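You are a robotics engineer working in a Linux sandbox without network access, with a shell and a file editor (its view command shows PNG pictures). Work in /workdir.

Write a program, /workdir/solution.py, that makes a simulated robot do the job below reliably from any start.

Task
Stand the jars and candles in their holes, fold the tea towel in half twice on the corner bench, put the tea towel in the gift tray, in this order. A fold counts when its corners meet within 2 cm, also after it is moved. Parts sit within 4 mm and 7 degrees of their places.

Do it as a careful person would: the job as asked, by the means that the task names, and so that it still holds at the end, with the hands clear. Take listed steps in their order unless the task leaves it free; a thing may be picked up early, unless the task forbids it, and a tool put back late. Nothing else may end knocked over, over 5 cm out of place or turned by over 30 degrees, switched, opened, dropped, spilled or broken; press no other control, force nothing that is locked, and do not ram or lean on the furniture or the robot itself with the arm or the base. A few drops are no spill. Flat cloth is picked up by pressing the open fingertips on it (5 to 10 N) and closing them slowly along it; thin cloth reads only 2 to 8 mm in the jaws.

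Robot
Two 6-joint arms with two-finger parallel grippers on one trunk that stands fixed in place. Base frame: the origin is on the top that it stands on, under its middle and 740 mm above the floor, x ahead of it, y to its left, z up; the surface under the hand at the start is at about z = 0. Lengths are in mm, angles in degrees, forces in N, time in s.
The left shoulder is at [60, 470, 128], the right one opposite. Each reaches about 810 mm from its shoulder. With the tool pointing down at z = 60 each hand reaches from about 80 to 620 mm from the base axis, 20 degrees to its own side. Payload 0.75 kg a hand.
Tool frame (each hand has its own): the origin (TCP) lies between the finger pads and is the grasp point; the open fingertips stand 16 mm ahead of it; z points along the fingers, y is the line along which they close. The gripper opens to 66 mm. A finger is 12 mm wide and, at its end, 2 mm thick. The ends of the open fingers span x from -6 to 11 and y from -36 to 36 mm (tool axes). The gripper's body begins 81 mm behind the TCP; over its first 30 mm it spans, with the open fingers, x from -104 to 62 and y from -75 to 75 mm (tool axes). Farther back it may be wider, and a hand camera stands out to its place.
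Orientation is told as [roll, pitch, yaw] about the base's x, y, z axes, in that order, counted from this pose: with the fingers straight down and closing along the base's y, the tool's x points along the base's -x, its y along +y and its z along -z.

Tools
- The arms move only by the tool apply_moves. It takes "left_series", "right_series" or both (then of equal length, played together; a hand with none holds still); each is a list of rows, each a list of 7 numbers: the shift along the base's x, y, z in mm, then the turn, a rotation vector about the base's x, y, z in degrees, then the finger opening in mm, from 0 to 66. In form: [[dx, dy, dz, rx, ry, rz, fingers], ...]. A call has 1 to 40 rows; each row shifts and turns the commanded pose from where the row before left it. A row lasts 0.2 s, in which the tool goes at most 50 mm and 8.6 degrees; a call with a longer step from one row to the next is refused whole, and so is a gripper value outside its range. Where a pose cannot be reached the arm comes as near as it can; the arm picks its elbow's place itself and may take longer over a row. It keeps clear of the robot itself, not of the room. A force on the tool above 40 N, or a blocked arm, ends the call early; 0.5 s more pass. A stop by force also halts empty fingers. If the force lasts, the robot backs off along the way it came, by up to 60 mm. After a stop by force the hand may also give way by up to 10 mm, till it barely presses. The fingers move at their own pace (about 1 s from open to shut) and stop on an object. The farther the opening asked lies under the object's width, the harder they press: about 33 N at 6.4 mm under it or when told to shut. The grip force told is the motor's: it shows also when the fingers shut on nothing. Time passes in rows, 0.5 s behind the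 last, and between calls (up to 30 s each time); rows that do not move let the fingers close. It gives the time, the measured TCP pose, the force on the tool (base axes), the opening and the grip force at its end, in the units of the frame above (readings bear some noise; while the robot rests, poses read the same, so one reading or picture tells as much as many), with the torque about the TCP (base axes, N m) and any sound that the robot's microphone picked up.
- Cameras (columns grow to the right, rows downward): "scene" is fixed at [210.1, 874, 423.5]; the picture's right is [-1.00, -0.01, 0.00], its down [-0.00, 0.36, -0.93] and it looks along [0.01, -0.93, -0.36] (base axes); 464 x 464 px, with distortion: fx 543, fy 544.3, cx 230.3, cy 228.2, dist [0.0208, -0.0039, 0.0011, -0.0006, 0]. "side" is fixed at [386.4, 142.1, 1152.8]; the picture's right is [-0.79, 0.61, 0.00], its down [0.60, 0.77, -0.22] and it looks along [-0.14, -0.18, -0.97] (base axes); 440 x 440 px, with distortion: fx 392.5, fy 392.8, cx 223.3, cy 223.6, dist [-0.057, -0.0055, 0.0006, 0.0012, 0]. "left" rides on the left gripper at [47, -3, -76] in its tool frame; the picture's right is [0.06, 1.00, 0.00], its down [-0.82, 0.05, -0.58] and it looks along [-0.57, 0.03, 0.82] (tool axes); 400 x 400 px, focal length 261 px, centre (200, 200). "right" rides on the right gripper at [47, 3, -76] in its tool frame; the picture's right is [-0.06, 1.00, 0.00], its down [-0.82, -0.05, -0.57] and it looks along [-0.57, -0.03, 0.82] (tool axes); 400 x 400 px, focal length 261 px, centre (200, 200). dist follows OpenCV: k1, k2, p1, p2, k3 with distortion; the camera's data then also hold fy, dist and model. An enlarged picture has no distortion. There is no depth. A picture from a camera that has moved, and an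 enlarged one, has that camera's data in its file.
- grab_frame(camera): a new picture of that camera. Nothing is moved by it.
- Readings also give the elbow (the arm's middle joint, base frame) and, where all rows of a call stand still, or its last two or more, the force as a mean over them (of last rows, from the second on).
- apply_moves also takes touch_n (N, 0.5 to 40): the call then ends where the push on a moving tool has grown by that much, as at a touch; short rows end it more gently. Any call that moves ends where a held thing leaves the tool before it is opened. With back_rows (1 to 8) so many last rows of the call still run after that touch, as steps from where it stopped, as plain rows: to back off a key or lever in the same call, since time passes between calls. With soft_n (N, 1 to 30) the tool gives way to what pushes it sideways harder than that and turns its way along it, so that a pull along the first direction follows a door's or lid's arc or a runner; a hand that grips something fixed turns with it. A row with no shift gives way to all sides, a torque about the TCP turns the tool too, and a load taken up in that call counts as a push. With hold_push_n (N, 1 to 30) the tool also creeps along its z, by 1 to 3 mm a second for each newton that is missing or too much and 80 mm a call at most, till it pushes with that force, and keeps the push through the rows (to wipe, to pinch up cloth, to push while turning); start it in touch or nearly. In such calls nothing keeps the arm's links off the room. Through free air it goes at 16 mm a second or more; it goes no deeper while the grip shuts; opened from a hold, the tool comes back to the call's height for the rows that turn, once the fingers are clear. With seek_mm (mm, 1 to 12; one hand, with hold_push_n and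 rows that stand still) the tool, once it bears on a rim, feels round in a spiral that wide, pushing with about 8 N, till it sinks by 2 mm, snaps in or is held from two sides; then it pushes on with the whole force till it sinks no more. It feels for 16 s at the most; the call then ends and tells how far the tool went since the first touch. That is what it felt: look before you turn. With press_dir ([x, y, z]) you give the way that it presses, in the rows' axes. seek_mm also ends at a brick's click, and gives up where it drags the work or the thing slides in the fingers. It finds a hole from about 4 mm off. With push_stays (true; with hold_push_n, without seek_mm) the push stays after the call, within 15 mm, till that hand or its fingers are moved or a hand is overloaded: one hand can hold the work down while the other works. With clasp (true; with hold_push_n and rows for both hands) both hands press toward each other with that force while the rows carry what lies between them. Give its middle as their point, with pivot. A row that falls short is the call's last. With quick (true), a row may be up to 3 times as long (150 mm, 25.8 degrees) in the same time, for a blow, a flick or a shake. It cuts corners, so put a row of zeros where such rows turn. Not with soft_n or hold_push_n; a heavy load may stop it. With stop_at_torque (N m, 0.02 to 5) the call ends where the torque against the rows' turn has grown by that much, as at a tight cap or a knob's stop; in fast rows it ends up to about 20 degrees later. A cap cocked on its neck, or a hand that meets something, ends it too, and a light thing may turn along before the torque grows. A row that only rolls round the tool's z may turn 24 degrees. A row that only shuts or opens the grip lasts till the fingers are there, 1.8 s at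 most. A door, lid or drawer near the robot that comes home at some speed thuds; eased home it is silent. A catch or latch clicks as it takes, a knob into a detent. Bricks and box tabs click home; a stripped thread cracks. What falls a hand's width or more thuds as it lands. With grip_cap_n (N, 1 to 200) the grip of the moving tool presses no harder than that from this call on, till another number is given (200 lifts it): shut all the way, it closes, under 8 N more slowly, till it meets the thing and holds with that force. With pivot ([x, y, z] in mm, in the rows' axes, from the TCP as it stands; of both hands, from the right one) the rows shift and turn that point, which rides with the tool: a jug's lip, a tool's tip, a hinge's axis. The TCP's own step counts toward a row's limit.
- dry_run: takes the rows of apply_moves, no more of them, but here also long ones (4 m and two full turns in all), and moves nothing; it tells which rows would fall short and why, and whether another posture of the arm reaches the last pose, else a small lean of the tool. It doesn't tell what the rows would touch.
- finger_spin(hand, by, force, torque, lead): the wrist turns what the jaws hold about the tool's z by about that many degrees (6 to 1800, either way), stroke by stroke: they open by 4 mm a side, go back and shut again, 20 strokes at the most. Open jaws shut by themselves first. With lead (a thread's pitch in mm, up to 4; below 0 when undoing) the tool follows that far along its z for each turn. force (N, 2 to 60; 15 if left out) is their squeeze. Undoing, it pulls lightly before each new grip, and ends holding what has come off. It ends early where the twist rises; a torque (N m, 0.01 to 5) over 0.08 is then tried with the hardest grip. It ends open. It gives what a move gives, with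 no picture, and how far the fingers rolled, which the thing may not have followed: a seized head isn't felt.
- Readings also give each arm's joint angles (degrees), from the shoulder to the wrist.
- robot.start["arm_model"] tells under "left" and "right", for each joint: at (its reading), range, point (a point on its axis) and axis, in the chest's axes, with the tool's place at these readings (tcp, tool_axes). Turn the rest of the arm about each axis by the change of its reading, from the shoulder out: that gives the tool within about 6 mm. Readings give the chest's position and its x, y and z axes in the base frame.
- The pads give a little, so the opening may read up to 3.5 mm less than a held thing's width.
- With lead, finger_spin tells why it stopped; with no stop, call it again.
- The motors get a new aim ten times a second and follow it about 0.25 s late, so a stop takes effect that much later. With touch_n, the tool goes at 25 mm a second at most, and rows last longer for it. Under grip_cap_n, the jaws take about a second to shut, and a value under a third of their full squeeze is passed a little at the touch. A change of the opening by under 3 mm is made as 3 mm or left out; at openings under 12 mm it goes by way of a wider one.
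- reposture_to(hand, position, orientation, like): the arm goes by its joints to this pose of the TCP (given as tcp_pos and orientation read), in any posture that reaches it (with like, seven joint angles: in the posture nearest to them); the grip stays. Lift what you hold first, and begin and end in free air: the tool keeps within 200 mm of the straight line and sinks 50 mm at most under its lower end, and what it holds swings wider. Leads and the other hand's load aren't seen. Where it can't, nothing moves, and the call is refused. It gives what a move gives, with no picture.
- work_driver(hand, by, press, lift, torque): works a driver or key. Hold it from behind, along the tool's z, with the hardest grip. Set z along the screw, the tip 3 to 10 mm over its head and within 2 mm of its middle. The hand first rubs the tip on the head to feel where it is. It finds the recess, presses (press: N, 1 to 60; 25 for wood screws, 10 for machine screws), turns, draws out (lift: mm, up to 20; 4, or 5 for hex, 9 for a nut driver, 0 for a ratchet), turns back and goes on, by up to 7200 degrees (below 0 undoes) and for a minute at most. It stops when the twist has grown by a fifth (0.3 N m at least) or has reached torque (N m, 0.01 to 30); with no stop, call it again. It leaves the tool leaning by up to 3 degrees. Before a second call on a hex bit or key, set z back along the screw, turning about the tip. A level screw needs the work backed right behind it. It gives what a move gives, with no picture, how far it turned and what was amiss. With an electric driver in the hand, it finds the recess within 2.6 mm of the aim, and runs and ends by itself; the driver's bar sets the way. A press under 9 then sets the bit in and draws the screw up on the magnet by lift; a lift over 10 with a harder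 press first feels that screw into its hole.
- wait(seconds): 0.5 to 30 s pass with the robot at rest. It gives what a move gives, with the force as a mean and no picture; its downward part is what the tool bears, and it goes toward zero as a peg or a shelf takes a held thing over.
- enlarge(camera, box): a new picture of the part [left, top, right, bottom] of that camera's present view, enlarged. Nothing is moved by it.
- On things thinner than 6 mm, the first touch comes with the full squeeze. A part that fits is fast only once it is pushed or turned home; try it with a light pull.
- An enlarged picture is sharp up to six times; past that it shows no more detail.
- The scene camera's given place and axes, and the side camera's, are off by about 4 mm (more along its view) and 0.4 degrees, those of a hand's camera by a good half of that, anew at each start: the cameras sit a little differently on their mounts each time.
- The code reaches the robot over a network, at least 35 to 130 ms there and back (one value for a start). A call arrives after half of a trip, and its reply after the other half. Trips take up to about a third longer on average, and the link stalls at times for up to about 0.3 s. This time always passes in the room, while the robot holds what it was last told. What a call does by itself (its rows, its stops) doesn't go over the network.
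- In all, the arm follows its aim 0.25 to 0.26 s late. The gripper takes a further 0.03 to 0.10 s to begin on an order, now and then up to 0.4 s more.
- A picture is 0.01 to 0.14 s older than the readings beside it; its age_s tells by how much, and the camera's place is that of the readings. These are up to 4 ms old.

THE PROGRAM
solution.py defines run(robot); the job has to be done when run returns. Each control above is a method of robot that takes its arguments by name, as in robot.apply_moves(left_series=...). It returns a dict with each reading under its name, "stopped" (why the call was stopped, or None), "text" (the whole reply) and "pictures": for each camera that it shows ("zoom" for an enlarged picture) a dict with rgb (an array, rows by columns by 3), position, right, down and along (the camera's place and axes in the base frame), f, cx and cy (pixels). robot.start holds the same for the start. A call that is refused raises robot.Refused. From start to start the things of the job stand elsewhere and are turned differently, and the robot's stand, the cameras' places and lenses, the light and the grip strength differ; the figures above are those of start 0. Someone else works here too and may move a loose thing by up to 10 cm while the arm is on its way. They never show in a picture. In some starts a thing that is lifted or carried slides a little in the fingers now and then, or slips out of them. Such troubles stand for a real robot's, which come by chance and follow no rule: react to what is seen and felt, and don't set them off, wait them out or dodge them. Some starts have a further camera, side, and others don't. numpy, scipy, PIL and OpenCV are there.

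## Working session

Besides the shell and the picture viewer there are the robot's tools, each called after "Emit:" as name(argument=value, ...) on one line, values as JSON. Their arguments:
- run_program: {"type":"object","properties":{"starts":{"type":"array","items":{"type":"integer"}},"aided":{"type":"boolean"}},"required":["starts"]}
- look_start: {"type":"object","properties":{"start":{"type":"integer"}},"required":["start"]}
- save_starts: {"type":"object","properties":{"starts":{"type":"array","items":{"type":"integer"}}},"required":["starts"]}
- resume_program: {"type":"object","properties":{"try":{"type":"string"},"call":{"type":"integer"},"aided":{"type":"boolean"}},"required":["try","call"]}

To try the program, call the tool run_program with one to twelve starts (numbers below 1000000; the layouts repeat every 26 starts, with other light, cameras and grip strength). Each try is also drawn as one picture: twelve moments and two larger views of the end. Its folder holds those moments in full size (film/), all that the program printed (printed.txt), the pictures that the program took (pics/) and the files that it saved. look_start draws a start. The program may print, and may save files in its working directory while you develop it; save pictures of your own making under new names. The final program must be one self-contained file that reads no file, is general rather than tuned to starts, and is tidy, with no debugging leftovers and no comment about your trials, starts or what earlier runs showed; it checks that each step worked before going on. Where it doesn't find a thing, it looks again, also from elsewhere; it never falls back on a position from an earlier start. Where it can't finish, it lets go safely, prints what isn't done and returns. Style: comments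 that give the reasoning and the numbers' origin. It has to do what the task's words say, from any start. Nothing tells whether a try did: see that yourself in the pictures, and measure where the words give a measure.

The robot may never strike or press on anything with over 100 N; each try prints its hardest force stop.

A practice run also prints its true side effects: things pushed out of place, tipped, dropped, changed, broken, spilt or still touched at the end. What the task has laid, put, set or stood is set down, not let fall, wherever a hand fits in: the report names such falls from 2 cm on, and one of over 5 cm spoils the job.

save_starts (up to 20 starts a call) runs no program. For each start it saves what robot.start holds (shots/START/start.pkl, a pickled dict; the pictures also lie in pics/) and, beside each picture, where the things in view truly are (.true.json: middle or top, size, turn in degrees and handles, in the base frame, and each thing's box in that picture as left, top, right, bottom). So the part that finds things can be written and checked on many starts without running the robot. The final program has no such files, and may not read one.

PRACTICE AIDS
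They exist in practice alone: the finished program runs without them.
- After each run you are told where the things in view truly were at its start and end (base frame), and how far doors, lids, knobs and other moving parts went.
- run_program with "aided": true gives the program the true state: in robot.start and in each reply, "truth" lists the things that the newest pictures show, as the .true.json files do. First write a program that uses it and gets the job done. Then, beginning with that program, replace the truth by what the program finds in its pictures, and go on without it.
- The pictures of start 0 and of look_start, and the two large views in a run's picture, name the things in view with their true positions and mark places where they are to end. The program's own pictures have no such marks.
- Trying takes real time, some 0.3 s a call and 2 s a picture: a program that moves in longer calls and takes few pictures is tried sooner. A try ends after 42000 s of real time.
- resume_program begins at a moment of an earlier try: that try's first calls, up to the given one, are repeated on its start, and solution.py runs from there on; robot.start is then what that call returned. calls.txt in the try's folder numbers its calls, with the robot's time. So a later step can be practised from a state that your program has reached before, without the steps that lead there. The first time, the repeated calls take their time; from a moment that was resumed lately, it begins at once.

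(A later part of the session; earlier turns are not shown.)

```bash
cd /workdir && cat src/85_fold.py src/88_stow.py src/90_run.py src/72_stack_sight.py; cat exp/base.py
```

```text
# ---------------------------------------------------------------- folding

# Half the size of the towel after one fold and after two: across the stripes, and along them.
HALF_SIZE, QUARTER_SIZE = vec(WIDTH / 2, LENGTH / 4), vec(WIDTH / 4, LENGTH / 4)


class Flap:
    """The hands' poses for the second fold, which turns the near side of the half over to the far one.

    `place` tells where the cloth lies that is so far along from the crease and across from the near
    edge; `angle` points across; `shifts` tell how far beside that each hand sees it. The fingers are
    rolled toward the cloth that hangs from them."""

    # How far along, and how deep, each hand holds the edge.
    GRIPS = {LEFT: (165, 28), RIGHT: (9, 20)}

    def __init__(self, place, angle, shifts=None):
        self.angle = angle
        self.place = lambda hand, along, across: place(along, across) + (shifts[hand] if shifts else 0)

    def right(self, along, across, height, roll, lean=25):
        return tipped(RIGHT, self.place(RIGHT, along, across) + height * UP, self.angle, roll, [lean])

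    def under(self, along, across, height=3, opening=50, roll=55):
        """The left hand with one finger under the edge."""
        return tipped(LEFT, self.place(LEFT, along, across) + height * UP, self.angle, roll, [25], opening)

    def swung(self, angle, height=None, beyond=0, opening=0):
        """Both hands with the edge swung over by that angle. The cloth's bend takes 18 mm off the way."""
        poses = {}
        # The left hand stands up early on the way, or its wrist would pass through the straight posture.
        for hand, first_roll, leans in ((LEFT, 45, (25, 14, 18, 30)), (RIGHT, 10, (25, 28, 32, 35))):
            along, depth = self.GRIPS[hand]
            start, end = self.place(hand, along, depth), self.place(hand, along, WIDTH - depth)
            out, up, _ = toward(angle)
            place = start + (1 - out) / 2 * (end - start) + (beyond - 18 * angle / 180) * toward(self.angle)
            poses[hand] = tipped(hand, place + (height or 10 + 0.4 * up * norm(end - start)) * UP, self.angle,
                                 np.interp(angle, (0, 90, 180), (first_roll, 0, -32)),
                                 np.interp(angle, (0, 30, 75, 180), leans) + np.arange(0, 19, 2), opening)
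        return poses

    def raised_edge(self):
        """The right hand holding the edge up, and the left one about to reach under it."""
        return {RIGHT: self.right(17, 24, 33, -15, 30), LEFT: self.under(64, -10, opening=66)}

    def key_steps(self):
        return [{RIGHT: self.right(9, 2, 2, 2, 15)}, self.raised_edge(), {LEFT: self.under(165, 28)},
                *map(self.swung, (15, 30, 45, 90)), self.swung(180, 11), self.swung(180, 12, 35, 20)]


class Folder(Spreader):
    """Folds the flat towel twice."""

    def stretch(self, spots, by):
        """Presses the two hands on these spots and moves them apart by that much, as measured."""
        out = {hand: unit(spots[hand] - spots[OTHER[hand]]) for hand in HANDS}
        if not self.press_on({hand: [spots[hand], spots[hand] + by / 2 * out[hand]] for hand in HANDS}, 5):
            return
        goals = {hand: self.tip(hand) @ out[hand] + by / 2 for hand in HANDS}
        for _ in range(4):
            left = {hand: max(goals[hand] - self.tip(hand) @ out[hand], 0) for hand in HANDS}
            if sum(left.values()) < 1:
                break
            self.body.shift({hand: left[hand] * out[hand] for hand in HANDS}, rows=3, hold_push_n=5)
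        self.lift_off(HANDS)

    def unshear(self, layers):
        """Takes out the shear by which the towel's ends would miss each other; gives its layers, or None.

        The weave keeps a shear even as it hangs. A pull along the shorter diagonal undoes it
        between the fingers; the first 4 mm of the pull spring back."""
        shear = lambda: np.radians(np.mean([layer.shear for layer in layers.values()]))
        first, far = shear(), max(min(layer.own[:, 0].max() for layer in layers.values()) - 15, 212)
        for _ in range(3):
            miss = first * LENGTH + (shear() - first) * (far - 20) + 5
            if abs(miss) < 6:
                break
            us = {LEFT: 20, RIGHT: far} if miss > 0 else {LEFT: far, RIGHT: 20}
            self.stretch({hand: layers[hand].at(us[hand], 115 * SIDE[hand]) for hand in HANDS}, 4 + 0.85 * abs(miss))
            if not (layers := self.flat_layers(self.look())):
                break
        return layers

    def fold_across(self, layers):
        """The first fold: hangs the towel from its middle line and lays it down away from the robot; gives its middle.

        The far half, with the kink left from spreading, comes to lie below."""
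        edges = {hand: layers[hand].at(LENGTH / 2 + 1, SIDE[hand] * WIDTH / 2) for hand in HANDS}
        ways = lambda: {hand: self.edge_grips(edges[hand], -SIDE[hand] * layers[hand].v) for hand in HANDS}
        above = {hand: lifted(path[0], 90) for hand, path in self.site.best_ways(ways(), PINCH)[0].items()}
        shifts = self.sight(above, layers, edges)
        edges = {hand: edges[hand] + shifts[hand] for hand in HANDS}
        if not (poses := self.take_up(ways(), again=0)):
            raise Slip
        ridge, across = (edges[LEFT] + edges[RIGHT]) / 2, unit(edges[LEFT] - edges[RIGHT])
        spans = {hand: (0, (place + axes @ TIP - ridge) @ across + SIDE[hand]) for hand, (place, axes) in poses.items()}
        start = (ridge - self.lane_middle) @ toward(self.lane_angle)
        pose = lambda place, roll=0: self.facing_poses(place, self.lane_angle, spans, roll)
        # The hems meet the bench at a height of 182, on a gentle slope, so that even curled corners trail
        # and do not tuck under. The fingers end tipped toward the cloth, so that the ridge is laid flat too.
        laying = lambda middle: [pose(middle + along * toward(self.lane_angle) + height * UP, roll) for along, height, roll in (
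            (-190, 215, 0), (-188, 192, 0), (-140, 177, 0), (-95, 158, 0), (-62, 137, 0), (-30, 108, 0),
            (15, 62, 0), (50, 30, -20), (80, 14, -45), (103, 36, -45))]
        middles = [self.in_lane(along, across) for along in range(-45, 46, 10) for across in range(-24, 25, 6)]
        costs = self.site.crowding(middles, self.lane_angle + 90, HALF_SIZE + [6, 10]) + [
            0.01 * norm(middle - self.in_lane(-10, 0)) for middle in middles]
        middle = cheapest(middles, costs, lambda middle: self.site.lack(laying(middle)[:1] + laying(middle)[-3:], 24))
        steps = laying(middle)
        self.carry([pose(self.in_lane(start, 0, 150)), pose(self.in_lane(start, 0, 215)), steps[0]], speed=110, rest=4)
        self.carry(steps[1:-1], speed=100)
        self.body.fingers(HANDS, [24])
        self.carry([steps[-1], pose(middle + 103 * toward(self.lane_angle) + 100 * UP, -10)], speed=100)
        return middle

    def measure_half(self, middle, angle):
        """The half that should lie there, with its open end to the left of `angle`."""
        picture = self.look_over(LEFT, rectangle(middle, angle, HALF_SIZE + 20, 3))
        cloth = Cloth([picture], 4.0)
        top = top_layer(cloth, toward(angle - 90))
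        return top and Half(top, cloth)

    def measure_quarter(self, middle, angle, hand=LEFT, height=6.0):
        """The folded towel that should lie there, with its open end to the left of `angle`."""
        picture = self.look_over(hand, rectangle(middle, angle, QUARTER_SIZE + 30, 3))
        cloth = Cloth([picture], height)
        return Quarter(cloth, angle) if cloth.mask.any() else None

    def slide_to(self, half, start, goal, handles):
        """Presses both hands on the folded towel and draws it from one pose to another."""
        way = self.site.way_for(half, start, goal, handles)
        # The fingers part a little as they go, which keeps the cloth between them taut.
        return self.drag({hand: [middle + turn_z(angle) @ (handle + 5 * i / len(way) * unit(handle)) + 3 * UP
                                 for i, (middle, angle) in enumerate(way)] for hand, handle in handles.items()})

    def flap_lack(self, middle, angle):
        """How far the hands fall short of making the second fold on a half that lies so."""
        def place(along, across):
            return middle + turn_z(angle) @ vec(vec(across, along) - HALF_SIZE, 0)

        return self.site.lack(Flap(place, angle).key_steps(), 40)

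    def turn_half(self, half):
        """Turns the half so that a stripe faces the robot, at a place where the hands can fold it; gives it, or None."""
        poses = [(vec(x, y, 0), angle) for x in range(270, 371, 10) for y in range(-20, 221, 10) for angle in range(-30, 31, 5)]
        costs = [self.site.crowding(middle, angle, HALF_SIZE + [0, 15]) + 0.03 * abs(angle - 5) + 0.01 * norm(middle - [315, 60, 0])
                 for middle, angle in poses]
        goal = cheapest(poses, costs, lambda pose: max(self.flap_lack(pose[0], pose[1] + off) for off in (-6, 6)))
        # At these corners the fingers pull most of the cloth after them, and push little ahead.
        handles = {hand: SIDE[hand] * vec(100, 62, 0) for hand in HANDS}
        for _ in range(3):
            start = half.middle, half.angle
            half = self.measure_half(*(goal if self.slide_to(HALF_SIZE, start, goal, handles) else start))
            if not half or self.flap_lack(half.middle, half.angle) < 4:
                return half
        return None

    def fold_once(self):
        """Spreads the towel and folds it in half; gives the half, or None."""
        layers = self.unshear(self.spread())
        return layers and self.measure_half(self.fold_across(layers), self.lane_angle + 90)

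    def sweep(self, poses, opening, inward):
        """Grips an edge: one finger stays on the cloth while the other sweeps in along the bench."""
        self.touch_down(poses, opening, 6)
        openings = [*range(opening, 11, -4), 0]
        rows = [vec(inward * (before - after) / 2, 0, 0, 0, after).tolist() for before, after in zip(openings, openings[1:])]
        if self.body.apply({hand: rows for hand in poses}, hold_push_n=6):
            self.body.fingers(poses, [0, 0])
        if self.empty(poses):
            raise Slip

    def fold_over(self, half):
        """The second fold: takes the near edge at both ends and turns it over.

        The right hand sweeps the edge up at the crease, where the layers are one. That opens
        the way for a finger of the left hand, which runs along under both layers to the corner."""
        body, top = self.body, half.top
        layers = dict.fromkeys(HANDS, top)
        shifts = self.sight(Flap(half.at, half.angle).swung(90, 90), layers,
                            {hand: half.at(along, depth) for hand, (along, depth) in Flap.GRIPS.items()})
        flap = Flap(half.at, half.angle, shifts)
        self.sweep({RIGHT: flap.right(9, 2, 2, 2.15, 15)}, 40, top.v)
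        poses = flap.raised_edge()
        self.carry([{RIGHT: poses[RIGHT]}], speed=80)
        # Wide open, the upper finger comes down well above the raised edge and beyond it.
        body.travel({LEFT: flap.under(100, -20, 50, 66)}, opening=66, height=100)
        self.carry([{LEFT: lifted(poses[LEFT], 14)}])
        body.settle({LEFT: poses[LEFT]}, speed=60)
        self.carry([{LEFT: flap.under(64, 30, opening=66)}], speed=60)
        self.carry([{LEFT: flap.under(110, 30, opening=66), RIGHT: flap.right(9, 20, 20, 10)}], speed=60, rest=0)
        self.carry([{LEFT: flap.under(165, 28, opening=66)}], speed=60)
        for opening, roll in ((53, 55), (40, 53), (30, 50), (20, 47), (12, 45), (0, 45)):
            self.carry([{LEFT: flap.under(165, 28, 5, opening, roll)}], opening=opening, rest=0)
        body.fingers([LEFT], [0, 0])
        if self.empty(HANDS):
            raise Slip
        self.carry([flap.swung(angle) for angle in range(15, 91, 15)], speed=100, rest=2)
        # Lifting the edge drags the far side by up to 25 mm, so the landing is aimed anew.
        seen = self.shifts_seen(layers, {hand: half.at(along, WIDTH - depth) for hand, (along, depth) in Flap.GRIPS.items()}, 30)
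        flap = Flap(half.at, half.angle, {hand: shifts[hand] if seen[hand] is None else seen[hand] for hand in HANDS})
        self.carry([flap.swung(angle) for angle in range(105, 151, 15)], speed=100, rest=0)
        self.carry([flap.swung(165), flap.swung(180, 11)], speed=60)
        self.carry([flap.swung(180, 11, 0, 20)], opening=20)
        self.carry([flap.swung(180, 12, 35, 20), flap.swung(180, 70, 40, 20)], speed=50)

    def fold_again(self, half):
        """Makes the second fold, as long as there is a neat half to make it on; gives the result, or None."""
        for _ in range(4):
            if half and half.neat and self.flap_lack(half.middle, half.angle) >= 4:
                half = self.turn_half(half)
            if not (half and half.neat):
                break
            try:
                self.fold_over(half)
                return self.measure_quarter(half.at(LENGTH / 4, 3 * WIDTH / 4), half.angle)
            except Slip:
                self.set_down()
                half = self.measure_half(half.middle, half.angle)
        return None


# ---------------------------------------------------------------- putting the towel in the tray

class Scoop:
    """The hands' poses for taking the folded towel by the middle of the end that has the creases.

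    `edge` is that middle and `angle` points from there along the towel. The right hand keeps its
    lean from first to last, so that the towel hangs square from it."""

    DEPTH, LEAN = 22, 20
    # Along and above `edge`, and the roll. The hem is drawn in over the bay's rim, which bends
    # all layers to trail, so that none tucks under; from then on the towel is kept just taut.
    LAYING = ((265, 255, 0), (265, 200, 0), (225, 178, 0), (185, 165, 0), (150, 153, 0), (112, 130, 10),
              (80, 94, 20), (48, 48, 30), (25, 19, 30))

    def __init__(self, edge, angle):
        self.edge, self.angle = edge, angle

    def left(self, along, inside, height, roll, lean):
        """The left hand that far inside the second fold, which lies 70 mm beside the middle."""
        place = self.edge + along * toward(self.angle) + (70 - inside) * toward(self.angle + 90) + height * UP
        return {LEFT: tipped(LEFT, place, self.angle, roll, [lean])}

    def right(self, along, height, roll, opening=0):
        """Away from the bench, the roll gives way where the reach asks for that."""
        place = self.edge + along * toward(self.angle) + height * UP
        poses = [tipped(RIGHT, place, self.angle, roll + more, [self.LEAN], opening)
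                 for more in ((0, 15, -15, 30, -30) if height > 120 else (0, 10, -10) if height > 30 else (0,))]
        return {RIGHT: max(poses, key=lambda pose: min(joint_margin(RIGHT, *pose), 3))}

    def at_corner(self):
        return self.left(2, 11, 3, 3, 15)
< truncated lines 255-267 >
...t_corner(), self.raised() | self.under(-12), self.under(self.DEPTH), *self.lifting()]

    def laying(self):
        return [self.right(*step) for step in self.LAYING]

    def leaving(self):
        return [self.right(13, 32, 30), self.right(-10, 90, 20)]


class Packer(Folder):
    """Carries the folded towel into the tray's bay."""

    def bay_scoop(self):
        """The better of the two ways round in which the towel fits the bay."""
        tray = self.eyes.tray
        scoops = [Scoop(tray.to_base(BAY_MIDDLE, 0) - LENGTH / 4 * toward(angle), angle)
                  for angle in (tray.pose[2], tray.pose[2] + 180)]
        return min(scoops, key=lambda scoop: self.site.lack(scoop.laying() + scoop.leaving(), 10))

    def scoop_lack(self, middle, angle):
        """How far the hands fall short of taking up a folded towel that lies so."""
        return self.site.lack(Scoop(middle - LENGTH / 4 * toward(angle + 90), angle + 90).taking(), 50)

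    def turn_quarter(self, quarter):
        """Turns the folded towel so that its creases face the robot, where the hands can take it; gives it, or None."""
        poses = [(vec(x, y, 0), angle) for x in range(300, 441, 10) for y in range(-60, 121, 10) for angle in range(-100, -39, 5)]
        costs = [self.site.crowding(middle, angle, QUARTER_SIZE + 10) + 0.03 * abs(angle + 80) + 0.01 * norm(middle - quarter.middle)
                 for middle, angle in poses]
        goal = cheapest(poses, costs, lambda pose: max(self.scoop_lack(pose[0], pose[1] + off) for off in (-7, 7)))
        handles = {hand: SIDE[hand] * vec(-35, 70, 0) for hand in HANDS}
        for _ in range(3):
            if not quarter or self.scoop_lack(quarter.middle, quarter.angle) < 3:
                return quarter
            start = quarter.middle, quarter.angle
            quarter = self.measure_quarter(*(goal if self.slide_to(QUARTER_SIZE, start, goal, handles) else start))
        return None

    def take_quarter(self, quarter):
        """Takes all four layers in the right hand; gives the scoop.

        A finger only pushes a flat crease ahead of it. So the left hand first raises the corner
        at which all layers are one, and the finger goes in below."""
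        body, scoop = self.body, Scoop(quarter.crease, quarter.angle + 90)
        self.sweep(scoop.at_corner(), 40, toward(scoop.angle))
        self.carry([scoop.raised()], speed=80)
        body.travel(scoop.under(-25, 50), opening=66, height=100)
        self.carry([scoop.under(-12, 17)])
        body.settle(scoop.under(-12), speed=60)
        self.carry([scoop.under(scoop.DEPTH)], speed=60)
        self.carry([scoop.under(scoop.DEPTH, 8) | scoop.raised(30)], speed=60, rest=0)
        for opening in (53, 40, 30, 20, 12, 0):
            self.carry([scoop.under(scoop.DEPTH, 8, opening)], opening=opening, rest=0)
        body.fingers([RIGHT], [0, 0])
        body.fingers([LEFT], [24])
        self.carry([scoop.left(24, -10, 90, -15, 35)], speed=100)
        body.park([LEFT])
        if self.empty([RIGHT]):
            raise Slip
        return scoop

    def lay_in_bay(self, scoop):
        body, bay = self.body, self.bay_scoop()
        self.carry(scoop.lifting(), speed=100)
        steps = bay.laying()
        if body.travel(steps[0], speed=140, rest=4):
            raise Slip
        self.carry(steps[1:], speed=90)
        body.fingers([RIGHT], [24])
        self.carry(bay.leaving(), speed=60)
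        return self.measure_in_bay()

    def measure_in_bay(self):
        return self.measure_quarter(self.eyes.tray.to_base(BAY_MIDDLE, 0), self.bay_scoop().angle - 90, RIGHT, 12.0)

    def stow(self, quarter):
        """Puts the towel in the bay, as long as it lies neatly folded on the bench; gives it as it lies there, or None."""
        for _ in range(4):
            quarter = quarter and quarter.neat and self.turn_quarter(quarter)
            if not (quarter and quarter.neat):
                break
            locate_tray(self.body, self.eyes)
            try:
                return self.lay_in_bay(self.take_quarter(quarter))
            except Slip:
                self.set_down()
                quarter = self.measure_quarter(quarter.middle, quarter.angle)
        return None

    def fold_and_stow(self):
        """Folds the towel and puts it in the bay; whatever spoils a fold, it is spread out anew."""
        for _ in range(5):
            try:
                if stowed := self.stow(self.fold_again(self.fold_once())):
                    return stowed
            except Slip:
                self.set_down()
        raise Trouble("the tea towel cannot be folded neatly")


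# ---------------------------------------------------------------- the job

class Job:
    """The job's steps."""

    def __init__(self, robot):
        self.body = Body(robot)
        self.eyes = Eyes(self.body)
        self.towel = Packer(self.body, self.eyes)
        self.goods = Goods(self.body, self.eyes, self.towel.site)
        self.tray_home = None

    def make_room(self):
        """Finds tray, board and parts; draws the tray aside, for room to fold in, and the towel off the tray."""
        body, eyes, towel, site = self.body, self.eyes, self.towel, self.towel.site
        survey_arms(body, eyes)
        picture = self.goods.view(*BOARD_VIEWS[0])
        site.notice(picture)
        site.loose_parts = standing_parts(picture)
        towel.choose_lane()
        self.tray_home = eyes.tray.pose.copy()
        # Turning the towel after its first fold takes a gap of some 420 mm between board and tray.
        draw_tray_aside(body, eyes, min(-200, site.board_edge - 420))
        cloth = towel.clear_tray()
        self.goods.choose_handover(lambda points: np.minimum(towel.room(points), cloth.distance(points)))

    def tidy_up(self):
        """Draws the tray back to where it stood, and sees that all is still in it."""
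        pull_tray(self.body, self.eyes, lambda tray: norm((tray.pose - self.tray_home)[:2]))
        self.goods.stand_all()
        self.towel.measure_in_bay()
        self.body.park()

    def let_go_safely(self):
        """Lowers whatever the hands hold till it bears on something, and takes them out of the way."""
        body = self.body
        for hand, arm in body.arm.items():
            if arm.asked_opening == 0 and arm.opening > 12:
                body.move(hand, on_bench(arm.place), touch_n=8)
        self.towel.set_down()
        body.park()


def run(robot):
    job = Job(robot)
    steps = [("make room on the bench", job.make_room),
             ("stand the jars and candles in their holes", job.goods.stand_all),
             ("fold the tea towel twice and put it in the tray", job.towel.fold_and_stow),
             ("put the tray back and check it", job.tidy_up)]
    try:
        while steps:
            steps[0][1]()
            steps.pop(0)
    except (Trouble, Slip, robot.Refused) as trouble:
        print(f"Stopped: {trouble}. Not done: {'; '.join(name for name, _ in steps)}.")
        try:
            job.let_go_safely()
        except (Trouble, robot.Refused) as further:
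            print(f"The hands could not be taken out of the way: {further}.")


# ---------------------------------------------------------------- measuring the folded towel

class Half:
    """The towel folded once: its top layer, counted from the open end, and the outline of both layers.

    A layer that ends short may be hidden, but it makes the outline larger than that of a neat half."""

    def __init__(self, top, cloth):
        def beyond(starts, way):
            return float(np.median([cloth.reach(start, way) for start in starts]))

        self.top, self.middle, self.angle = top, top.at(LENGTH / 4, 0), top.angle + 90
        # For each side (the sign of v): the outline's u at the open end and at the crease, and its v at the corner.
        vs = {side: side * np.arange(90, 121, 5) for side in (1, -1)}
        end = {side: 30 - beyond(top.at(30, vs[side]), -top.u) for side in vs}
        self.crease = {side: 160 + beyond(top.at(160, vs[side]), top.u) for side in vs}
        edge = {side: side * (100 + beyond(top.at(np.arange(15, 50, 5), side * 100), side * top.v)) for side in vs}
        self.drift = (edge[1] + edge[-1]) / 2
        # By how much the layers miss each other at the worse corner; the crease's bulge adds 3 mm to the length.
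        self.miss = np.hypot(edge[1] - edge[-1] - WIDTH, max(2 * abs(self.crease[side] - end[side] - LENGTH / 2 - 3) for side in vs))
        self.neat = len(top.own) >= 8 and self.miss < 19

    def at(self, along, across):
        """The place so far from the crease and from the near side, midway between the layers."""
        return self.top.at(self.crease[-1] - along, across - WIDTH / 2 + self.drift * along / (LENGTH / 2 - 30))


class Quarter:
    """The towel folded twice, as the rectangle round its outline; its open end lies to the left of `angle`."""

    def __init__(self, cloth, near_angle):
        middle, size, angle = cv2.minAreaRect(cloth.rim[:, :2].astype(np.float32))
        quarters = round((near_angle - angle) / 90)
        self.middle, self.angle = vec(middle, 0), angle + 90 * quarters
        self.width, self.length = size[::-1] if quarters % 2 else size
        self.fill = cloth.mask.sum() / (self.width * self.length)
        inward = toward(self.angle + 90)
        self.crease = self.middle - cloth.reach(self.middle, -inward) * inward
        # Layers that miss each other by 2 cm make the outline 1 cm larger than that of a neat towel.
        self.neat = abs(self.width - 142) < 13 and abs(self.length - 201) < 14 and self.fill > 0.85
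def startno(): return int(os.getcwd().split('start')[-1])
def setup(robot,cal=None):
    global S,b,e,L,R
    S=Spy(robot); b=Body(S); L,R=b.arm[LEFT],b.arm[RIGHT]
    if cal is None:
        e=Eyes(b); survey_arms(b,e); save_cal(); return
    st=pickle.load(open('/workdir/shots/0/start.pkl','rb'))
    e=Eyes.__new__(Eyes); e.body,e.robot=b,S; e.survey=Survey(b); _f=type('F',(),{'start':st}); e.room=Eyes(Body(_f)).room
    e.mount,e.tint,e.survey.covariance,tp,terms=pickle.load(open(f'/workdir/runs/{cal}_start{startno()}/cal.pkl','rb'))[:5]
    e.survey.tray=Tray(tp); S.start=dict(S.start); S.start['pictures']={h:st['pictures'][h] for h in HANDS}
    for h in HANDS: b.arm[h].bias.terms=terms[h]
    save_cal()
def save_cal():
    pickle.dump((e.mount,e.tint,e.survey.covariance,e.tray.pose,{h:b.arm[h].bias.terms for h in HANDS}),open(f'cal.pkl','wb'))
def keep(pic):
    pickle.dump(dict(hand=pic.hand,lens=(pic.lens.place,pic.lens.axes,pic.lens.focal,pic.lens.centre),tool=pic.tool,opening=b.arm[pic.hand].opening,tint=pic.tint,truth=S.truth),open(f'k{S.np:03d}.pkl','wb')); pic.n=S.np; return pic
_look=Eyes.look
Eyes.look=lambda self,*a,**k: keep(_look(self,*a,**k))
def note(*a):
    with open('notes.txt','a') as f: print(f'#{S.n} t{S.clock:.0f}',*a,file=f)
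def truth_line():
    try: C=S.corners()
    except Exception: return ''
    return ' '.join('(%d,%d,%d)'%tuple(c) for c in C)+' gaps '+str([int(norm(C[i]-C[j])) for i,j in((0,1),(3,2),(0,3),(1,2),(0,2),(1,3))])
_clook=ClothHands.look
def clook(self,*a,**k):
    c=_clook(self,*a,**k); note('LOOK',[p.n for p in c.pictures],truth_line()); return c
ClothHands.look=clook
def short(v):
    if isinstance(v,dict): return '{'+', '.join(f'{str(k)[0]}:{short(x)}' for k,x in v.items())+'}'
    if isinstance(v,(list,tuple)): return '['+short(v[0])+('..' if len(v)>2 else ',')+short(v[-1])+']' if len(v)>1 else '['+''.join(map(short,v))+']'
    if isinstance(v,np.ndarray): return '' if v.ndim>1 else '('+','.join('%.0f'%x for x in v)+')' if v.ndim else '%.1f'%v
    if isinstance(v,float): return '%.1f'%v
    if isinstance(v,Corner): return f'C{v.side}{short(v.at(0))}L{v.length:.0f}'
    if isinstance(v,Half): return 'Half'+short(v.middle)+'a%.0f n%d miss%.0f drift%.0f c%.0f/%.0f'%(v.top.angle,len(v.top.own),v.miss,v.drift,v.crease[1],v.crease[-1])
    if isinstance(v,Part): return v.kind+short(v.middle)+('L%.0f'%heading(v.axis) if v.lying else '')
    if isinstance(v,Layer): return f'Layer{short(v.origin)}a{v.angle:.1f}n{len(v.own)}s{v.shear:.1f}'
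    return str(v) if isinstance(v,(int,str,bool,np.bool_,type(None))) else type(v).__name__
def spy(cls,*names):
    for name in names:
        def make(f,name=name):
            def g(self,*a,**k):
                r=f(self,*a,**k); note(name,*map(short,a),'->',short(r),'open',L.opening,R.opening); return r
            return g
        setattr(cls,name,make(getattr(cls,name)))
_apply=Body.apply
def apply_(self,*a,**k):
    r=_apply(self,*a,**k)
    if r: note('STOP',r[:90])
    return r
Body.apply=apply_
_mh=Folder.measure_half
def mh(self,*a):
    r=_mh(self,*a); note('HALF',[S.np],short(r),truth_line()); return r
Folder.measure_half=mh
spy(Goods,'stand_up','wick_up','inspect')
spy(Packer,'take_quarter'); spy(Folder,'stretch','fold_across','fold_over'); spy(Spreader,'hang_out','widen','pull_apart','shake_out'); spy(ClothHands,'set_down')
_ss=ClothHands.shifts_seen
def ss(self,*a):
    r=_ss(self,*a); note('sight',[S.np],'->',short(r),'open',truth_line()); return r
ClothHands.shifts_seen=ss
_fl=Spreader.flat_layers
def fl(self,c):
    y=_fl(self,c)
    if y: note('FLAT',short(y)); keep_site()
    return y
Spreader.flat_layers=fl
def slip_init(self,*a):
    import traceback; note('SLIP',[f.name for f in traceback.extract_stack()[-5:-1] if f.name not in('g',)],L.opening,R.opening)
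Slip.__init__=slip_init
_mq=Folder.measure_quarter
def mq(self,*a):
    r=_mq(self,*a); note('QUARTER',[S.np],r and (short(r.middle),int(r.angle),int(r.width),int(r.length),float(round(r.fill,2))),truth_line()); return r
Folder.measure_quarter=mq
_bw=Site.best_ways
def bw(self,*a):
    r=_bw(self,*a)
    if r[1]>0.5: note('SHORT',list(a[0]),'%.0f'%r[1],[(int(joint_margin(h,*p[0])),int(min(self.room(h,q,a[1]) for q in p))) for h,p in r[0].items()])
    return r
Site.best_ways=bw
def keep_site(): save_cal(); pickle.dump(t.site.from_board,open('site.pkl','wb'))
def begin(robot,cal):
    global t,g
    setup(robot,cal); t=Packer(b,e); g=Goods(b,e,t.site)
    t.site.from_board=pickle.load(open(f'/workdir/runs/{cal}_start{startno()}/site.pkl','rb')); t.site.board=t.site.from_board<0; t.choose_lane(); keep_site()
_ji=Job.__init__
def ji(self,robot):
    global b,e,t,g,L,R
    _ji(self,robot); b,e,t,g=self.body,self.eyes,self.towel,self.goods; L,R=b.arm[LEFT],b.arm[RIGHT]
Job.__init__=ji
_mr=Job.make_room
def mr(self): _mr(self); note('ROOM',self.tray_home,e.tray.pose,'board %d gap %d'%(t.site.board_edge,t.lane_gap)); keep_site()
Job.make_room=mr
_fs=Packer.fold_and_stow
def fs(self): note('PARTS DONE'); keep_site(); return _fs(self)
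Packer.fold_and_stow=fs
def trouble_init(self,*a): Exception.__init__(self,*a); note('TROUBLE',*a)
Trouble.__init__=trouble_init
real_run=run
def whole(robot,parts=True):
    global S
    S=Spy(robot)
    if not parts: Goods.stand_all=lambda self:None
    real_run(S); note('END')
```

```bash
cd /workdir && cat src/20_motion.py; ls exp dev; cat exp/e2.py exp/k7.py exp/k6.py
```

```text
# ---------------------------------------------------------------- moving

ROW_TIME, ROW_TURN, MAX_ROWS = 0.2, 7.8, 40


def parked(hand):
    return vec(300, 330 * SIDE[hand], 280), tool_axes(0)


class Arm:
    """One arm: its last reading, and how far each joint's command stands ahead of it (its play).

    The command itself is never told. For each joint, a Kalman filter over the play and the
    friction's size learns both from where the free arm comes to rest."""

    def __init__(self, hand):
        self.hand = hand
        self.play, self.friction = np.zeros(6), np.ones(6)
        self.doubt = np.tile(np.diag([1.0, 0.25 ** 2]), (6, 1, 1))
        self.asked_opening = None
        self.bias = PoseBias(hand)

    def read(self, reply):
        get = lambda name: reply[f"{self.hand}_{name}"]
        self.read_place = vec(get("tcp_pos"))
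        self.read_axes = Rotation.from_euler("xyz", get("orientation"), degrees=True).as_matrix() @ FINGERS_DOWN
        self.force = vec(get("wrist_force"))
        self.opening = get("opening")
        self.grip = get("grasp_force")
        if self.asked_opening is None:
            self.asked_opening = 0.0 if self.grip > 5 else min(self.opening, 66.0)

    @property
    def pose(self):
        return self.bias.true_pose(self.read_place, self.read_axes)

    @property
    def place(self):
        return self.pose[0]

    @property
    def axes(self):
        return self.pose[1]

    def command(self, q):
        frames, _, _, tcp = links(self.hand, q + joint_lag(self.hand, q)[0] + self.play)
        return tcp, frames[5]

    def rows(self, poses, opening):
        """Rows that take the arm through `poses` (as read), with the joints' lag allowed for."""
        q = joints(self.hand, self.read_place, self.read_axes)
        place, axes = self.command(q)
        rows, play = [], self.play
        for pose in poses:
            next_q = joints(self.hand, *pose)
            friction = joint_lag(self.hand, next_q)[1] * self.friction
            self.play = np.clip(self.play + 5 * (next_q - q), -friction, friction)
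            next_place, next_axes = self.command(next_q)
            rows.append(vec(next_place - place, rotvec(next_axes @ axes.T), opening).tolist())
            q, place, axes = next_q, next_place, next_axes
        self.play = play
        return rows

    def moved(self, rows, reply, bearing):
        """Takes a move's reply; what the rows asked and the joints did not follow is their play."""
        before = expected = joints(self.hand, self.read_place, self.read_axes)
        place, axes = self.command(before)
        for row in rows:
            place, axes = place + row[:3], turn(row[3:6]) @ axes
            asked = joints(self.hand, place, axes)
            weight, friction = joint_lag(self.hand, expected)
            way = np.clip((asked - weight - expected) / (friction * self.friction), -1, 1)
            expected = asked - weight - way * friction * self.friction
        self.read(reply)
        self.asked_opening = rows[-1][6]
        q = joints(self.hand, self.read_place, self.read_axes)
        weight, friction = joint_lag(self.hand, q)
        self.play = asked - q - weight
        if reply["stopped"] or f"{self.hand} hand out of reach" in reply["text"]:
            self.play = np.clip(-weight, -friction, friction)
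        elif not bearing:
            self.doubt[:, 0, 0] += (0.15 * friction) ** 2 * (abs(q - before).sum() / 20 + 0.1)
            for j in range(6):
                if abs(q[j] - before[j]) > 0.08 and abs(way[j]) > 0.9:
                    self.learn_play(j, np.sign(way[j]) * friction[j])
                elif abs(self.play[j]) > friction[j] * self.friction[j]:
                    self.learn_play(j, np.sign(self.play[j]) * friction[j])

    def learn_play(self, j, edge):
        """Joint j was dragged along, so its play is truly at this edge of the friction's band."""
        slopes, noise = vec(1, edge), (0.3 * abs(edge) + 0.02) ** 2
        surprise = self.play[j] - edge * self.friction[j]
        if surprise ** 2 > 6 * (slopes @ self.doubt[j] @ slopes + noise):
            # The robot has shifted the command by itself, as it does to keep up a push.
            self.doubt[j, 0, 0] += 25 * surprise ** 2
        gain = self.doubt[j] @ slopes / (slopes @ self.doubt[j] @ slopes + noise)
        self.doubt[j] -= np.outer(gain, slopes @ self.doubt[j])
        self.play[j] -= gain[0] * surprise
        self.friction[j] = np.clip(self.friction[j] + gain[1] * surprise, 0.4, 1.8)


class Body:
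    """Moves the two arms along straight lines between true poses."""

    def __init__(self, robot):
        self.robot = robot
        self.arm = {hand: Arm(hand) for hand in HANDS}
        for arm in self.arm.values():
            arm.read(robot.start)

    def apply(self, series, bearing=False, **options):
        """Plays rows for one hand or both; gives why they were stopped, or None.

        `bearing` tells that the move ends against something, which says nothing about friction."""
        parts = np.max([[np.ceil(max(norm(row[:3]) / 49.5, norm(row[3:6]) / 8.5, 1)) for row in rows]
                        for rows in series.values()], axis=0).astype(int).tolist()
        series = {hand: [[v / n for v in row[:6]] + row[6:] for row, n in zip(rows, parts) for _ in range(n)]
                  for hand, rows in series.items()}
        count = len(next(iter(series.values())))
        for first in range(0, count, MAX_ROWS):
            part = {hand: rows[first:first + MAX_ROWS] for hand, rows in series.items()}
            reply = self.robot.apply_moves(**{f"{hand}_series": rows for hand, rows in part.items()}, **options)
            for hand, arm in self.arm.items():
                if hand in part:
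                    arm.moved(part[hand], reply, bearing or "hold_push_n" in options)
                else:
                    arm.read(reply)
            self.reply = reply
            if reply["stopped"]:
                return reply["stopped"]
        return None

    def follow(self, paths, speed=220.0, opening=None, rest=1, **options):
        """Takes each hand in `paths` through its list of (place, axes), the hands in step."""
        knots = {}
        for hand, path in paths.items():
            arm = self.arm[hand]
            places, axes = zip((arm.read_place, arm.read_axes), *(arm.bias.read_pose(*pose) for pose in path))
            knots[hand] = np.array(places), Rotation.from_matrix(np.array(axes))
        length = np.max([np.maximum(np.linalg.norm(np.diff(places, axis=0), axis=1) / (speed * ROW_TIME),
                                    np.degrees((turns[1:] * turns[:-1].inv()).magnitude()) / ROW_TURN)
                         for places, turns in knots.values()], axis=0)
        times = vec(0, np.cumsum(np.maximum(length, 1e-3)))
        ticks = np.linspace(0, times[-1], int(np.ceil(times[-1])) + 1)[1:]
        series = {}
        for hand, (places, turns) in knots.items():
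            arm = self.arm[hand]
            poses = zip(np.array([np.interp(ticks, times, column) for column in places.T]).T,
                        Slerp(times, turns)(ticks).as_matrix())
            asked = arm.asked_opening if opening is None else opening
            series[hand] = arm.rows(poses, asked) + [[0] * 6 + [asked]] * rest
        return self.apply(series, **options)

    def move(self, hand, place, axes=None, **options):
        axes = self.arm[hand].axes if axes is None else axes
        return self.follow({hand: [(vec(place), axes)]}, **options)

    def route(self, hand, goal, height, spread):
        """Up to `height`, outward by `spread`, by the joints to the same beside the goal, and in to it."""
        ends = [within_reach(hand, vec(place[:2], height), axes) if place[2] < height else (place, axes)
                for place, axes in (self.arm[hand].pose, goal)]
        floor = min(place[2] for place, _ in ends)
        aside = [joints(hand, place + [0, SIDE[hand] * spread, 0], axes) for place, axes in ends]
        between = [links(hand, q) for q in np.linspace(*aside, 14)]
        between = [(vec(tcp[:2], max(tcp[2], floor)), frames[5]) for frames, _, _, tcp in between]
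        return [ends[0]] + between + [ends[1], goal]

    def routes(self, goals, height):
        """The most direct routes for the hands in `goals` on which the arms keep apart."""
        still = {hand: self.arm[hand].pose for hand in HANDS if hand not in goals}
        for spread, lift in ((0, 0), (70, 0), (150, 0), (150, 120), (240, 120)):
            paths = {hand: self.route(hand, goal, height + lift, spread) for hand, goal in goals.items()}
            gaps = [clearance({**still, **dict(zip(paths, poses))}, 40) for poses in zip(*paths.values())]
            if min(gaps) >= min(20, gaps[0] - 3, gaps[-1] - 3):
                return paths
        raise Trouble("the arms are in each other's way")

    def travel(self, goals, height=150.0, **options):
        """Moves to the poses in `goals`, not sideways below `height`.

        Up there the joints go straight to their goal, so no joint leaves its range on the way.
        A row that brushes the end of the reach ends its call; the rest is then planned anew."""
        for _ in range(3):
            stopped = self.follow(self.routes(goals, height), **options)
            if stopped or all(norm(self.arm[hand].place - pose[0]) < 25 for hand, pose in goals.items()):
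                break
        return stopped

    def park(self, hands=HANDS, **options):
        return self.travel({hand: parked(hand) for hand in hands}, **options)

    def settle(self, goals, tolerance=2.0, tries=3, **options):
        """Moves to the poses in `goals` and takes up what the soft joints leave over."""
        for _ in range(tries):
            stopped = self.follow({hand: [pose] for hand, pose in goals.items()}, rest=1, **options)
            goals = {hand: pose for hand, pose in goals.items()
                     if norm(self.arm[hand].place - pose[0]) > tolerance}
            if stopped or not goals:
                return stopped
        return None

    def shift(self, shifts, rows=1, **options):
        """Shifts the command as it stands, as is needed while a hand bears on something."""
        return self.apply({hand: [vec(vec(by) / rows, 0, 0, 0, self.arm[hand].asked_opening).tolist()] * rows
                           for hand, by in shifts.items()}, **options)

    def fingers(self, hands, openings, **options):
        return self.apply({hand: [[0] * 6 + [float(o)] for o in openings] for hand in hands}, **options)
dev:
__pycache__
_all.py
brief.py
build.py
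corn.py
crops.py
devlib.py
ed.py
grid.py
kin.py
layouts.py
looks.py
mont.py
moved.py
notes.txt
off.py
pics.py
plan.py
plot.py
pv.py
sel.sh
servo2.pkl
slips.py
summ.py
t1.py
t10.py
t11.py
t12.py
t13.py
t2.py
t20.py
t21.py
t22.py
t23.py
t24.py
t25.py
t26.py
t27.py
t28.py
t3.py
t30.py
t4.py
t40.py
t41.py
t42.py
t43.py
t44.py
t5.py
t50.py
t51.py
t52.py
t53.py
t54.py
t55.py
t6.py
t60.py
t61.py
t62.py
t63.py
t64.py
t65.py
t66.py
t67.py
t68.py
t69.py
t7.py
t70.py
t71.py
t72.py
t73.py
t74.py
t75.py
t76.py
t8.py
t80.py
t81.py
t82.py
t83.py
t84.py
t85.py
t86.py
t87.py
t88.py
t89.py
t9.py
t90.py
t95.py
t96.py
t97.py
tail.sh
tile.py
tips.py
trayfit0.py
traygeo.py
v.sh
xlib.py
z.sh

exp:
base.py
common.py
e1.py
e2.py
e3.py
e4.py
e5.py
e6.py
e7.py
f1.py
f2.py
f3.py
f4.py
f5.py
f6.py
g1.py
h1.py
h2.py
h3.py
i1.py
i2.py
j1.py
k1.py
k2.py
k3.py
k4.py
k5.py
k6.py
k7.py
m1.py
n1.py
n2.py
n3.py
n4.py
s1.py
s2.py
spy_parts.py
spy_track.py
def run(robot):
    begin(robot,'116')
    cloth=t.survey(); y=t.flat_layers(cloth)
    c=S.corners()[3]; S.zoomat('scene',c,50)
    t.open_ear(RIGHT,y[RIGHT]); S.zoomat('scene',c,70)
    q=t.turn_quarter(t.fold_again(t.fold_once())); note('READY')
def run(robot): whole(robot,False)
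def run(robot): whole(robot)
```

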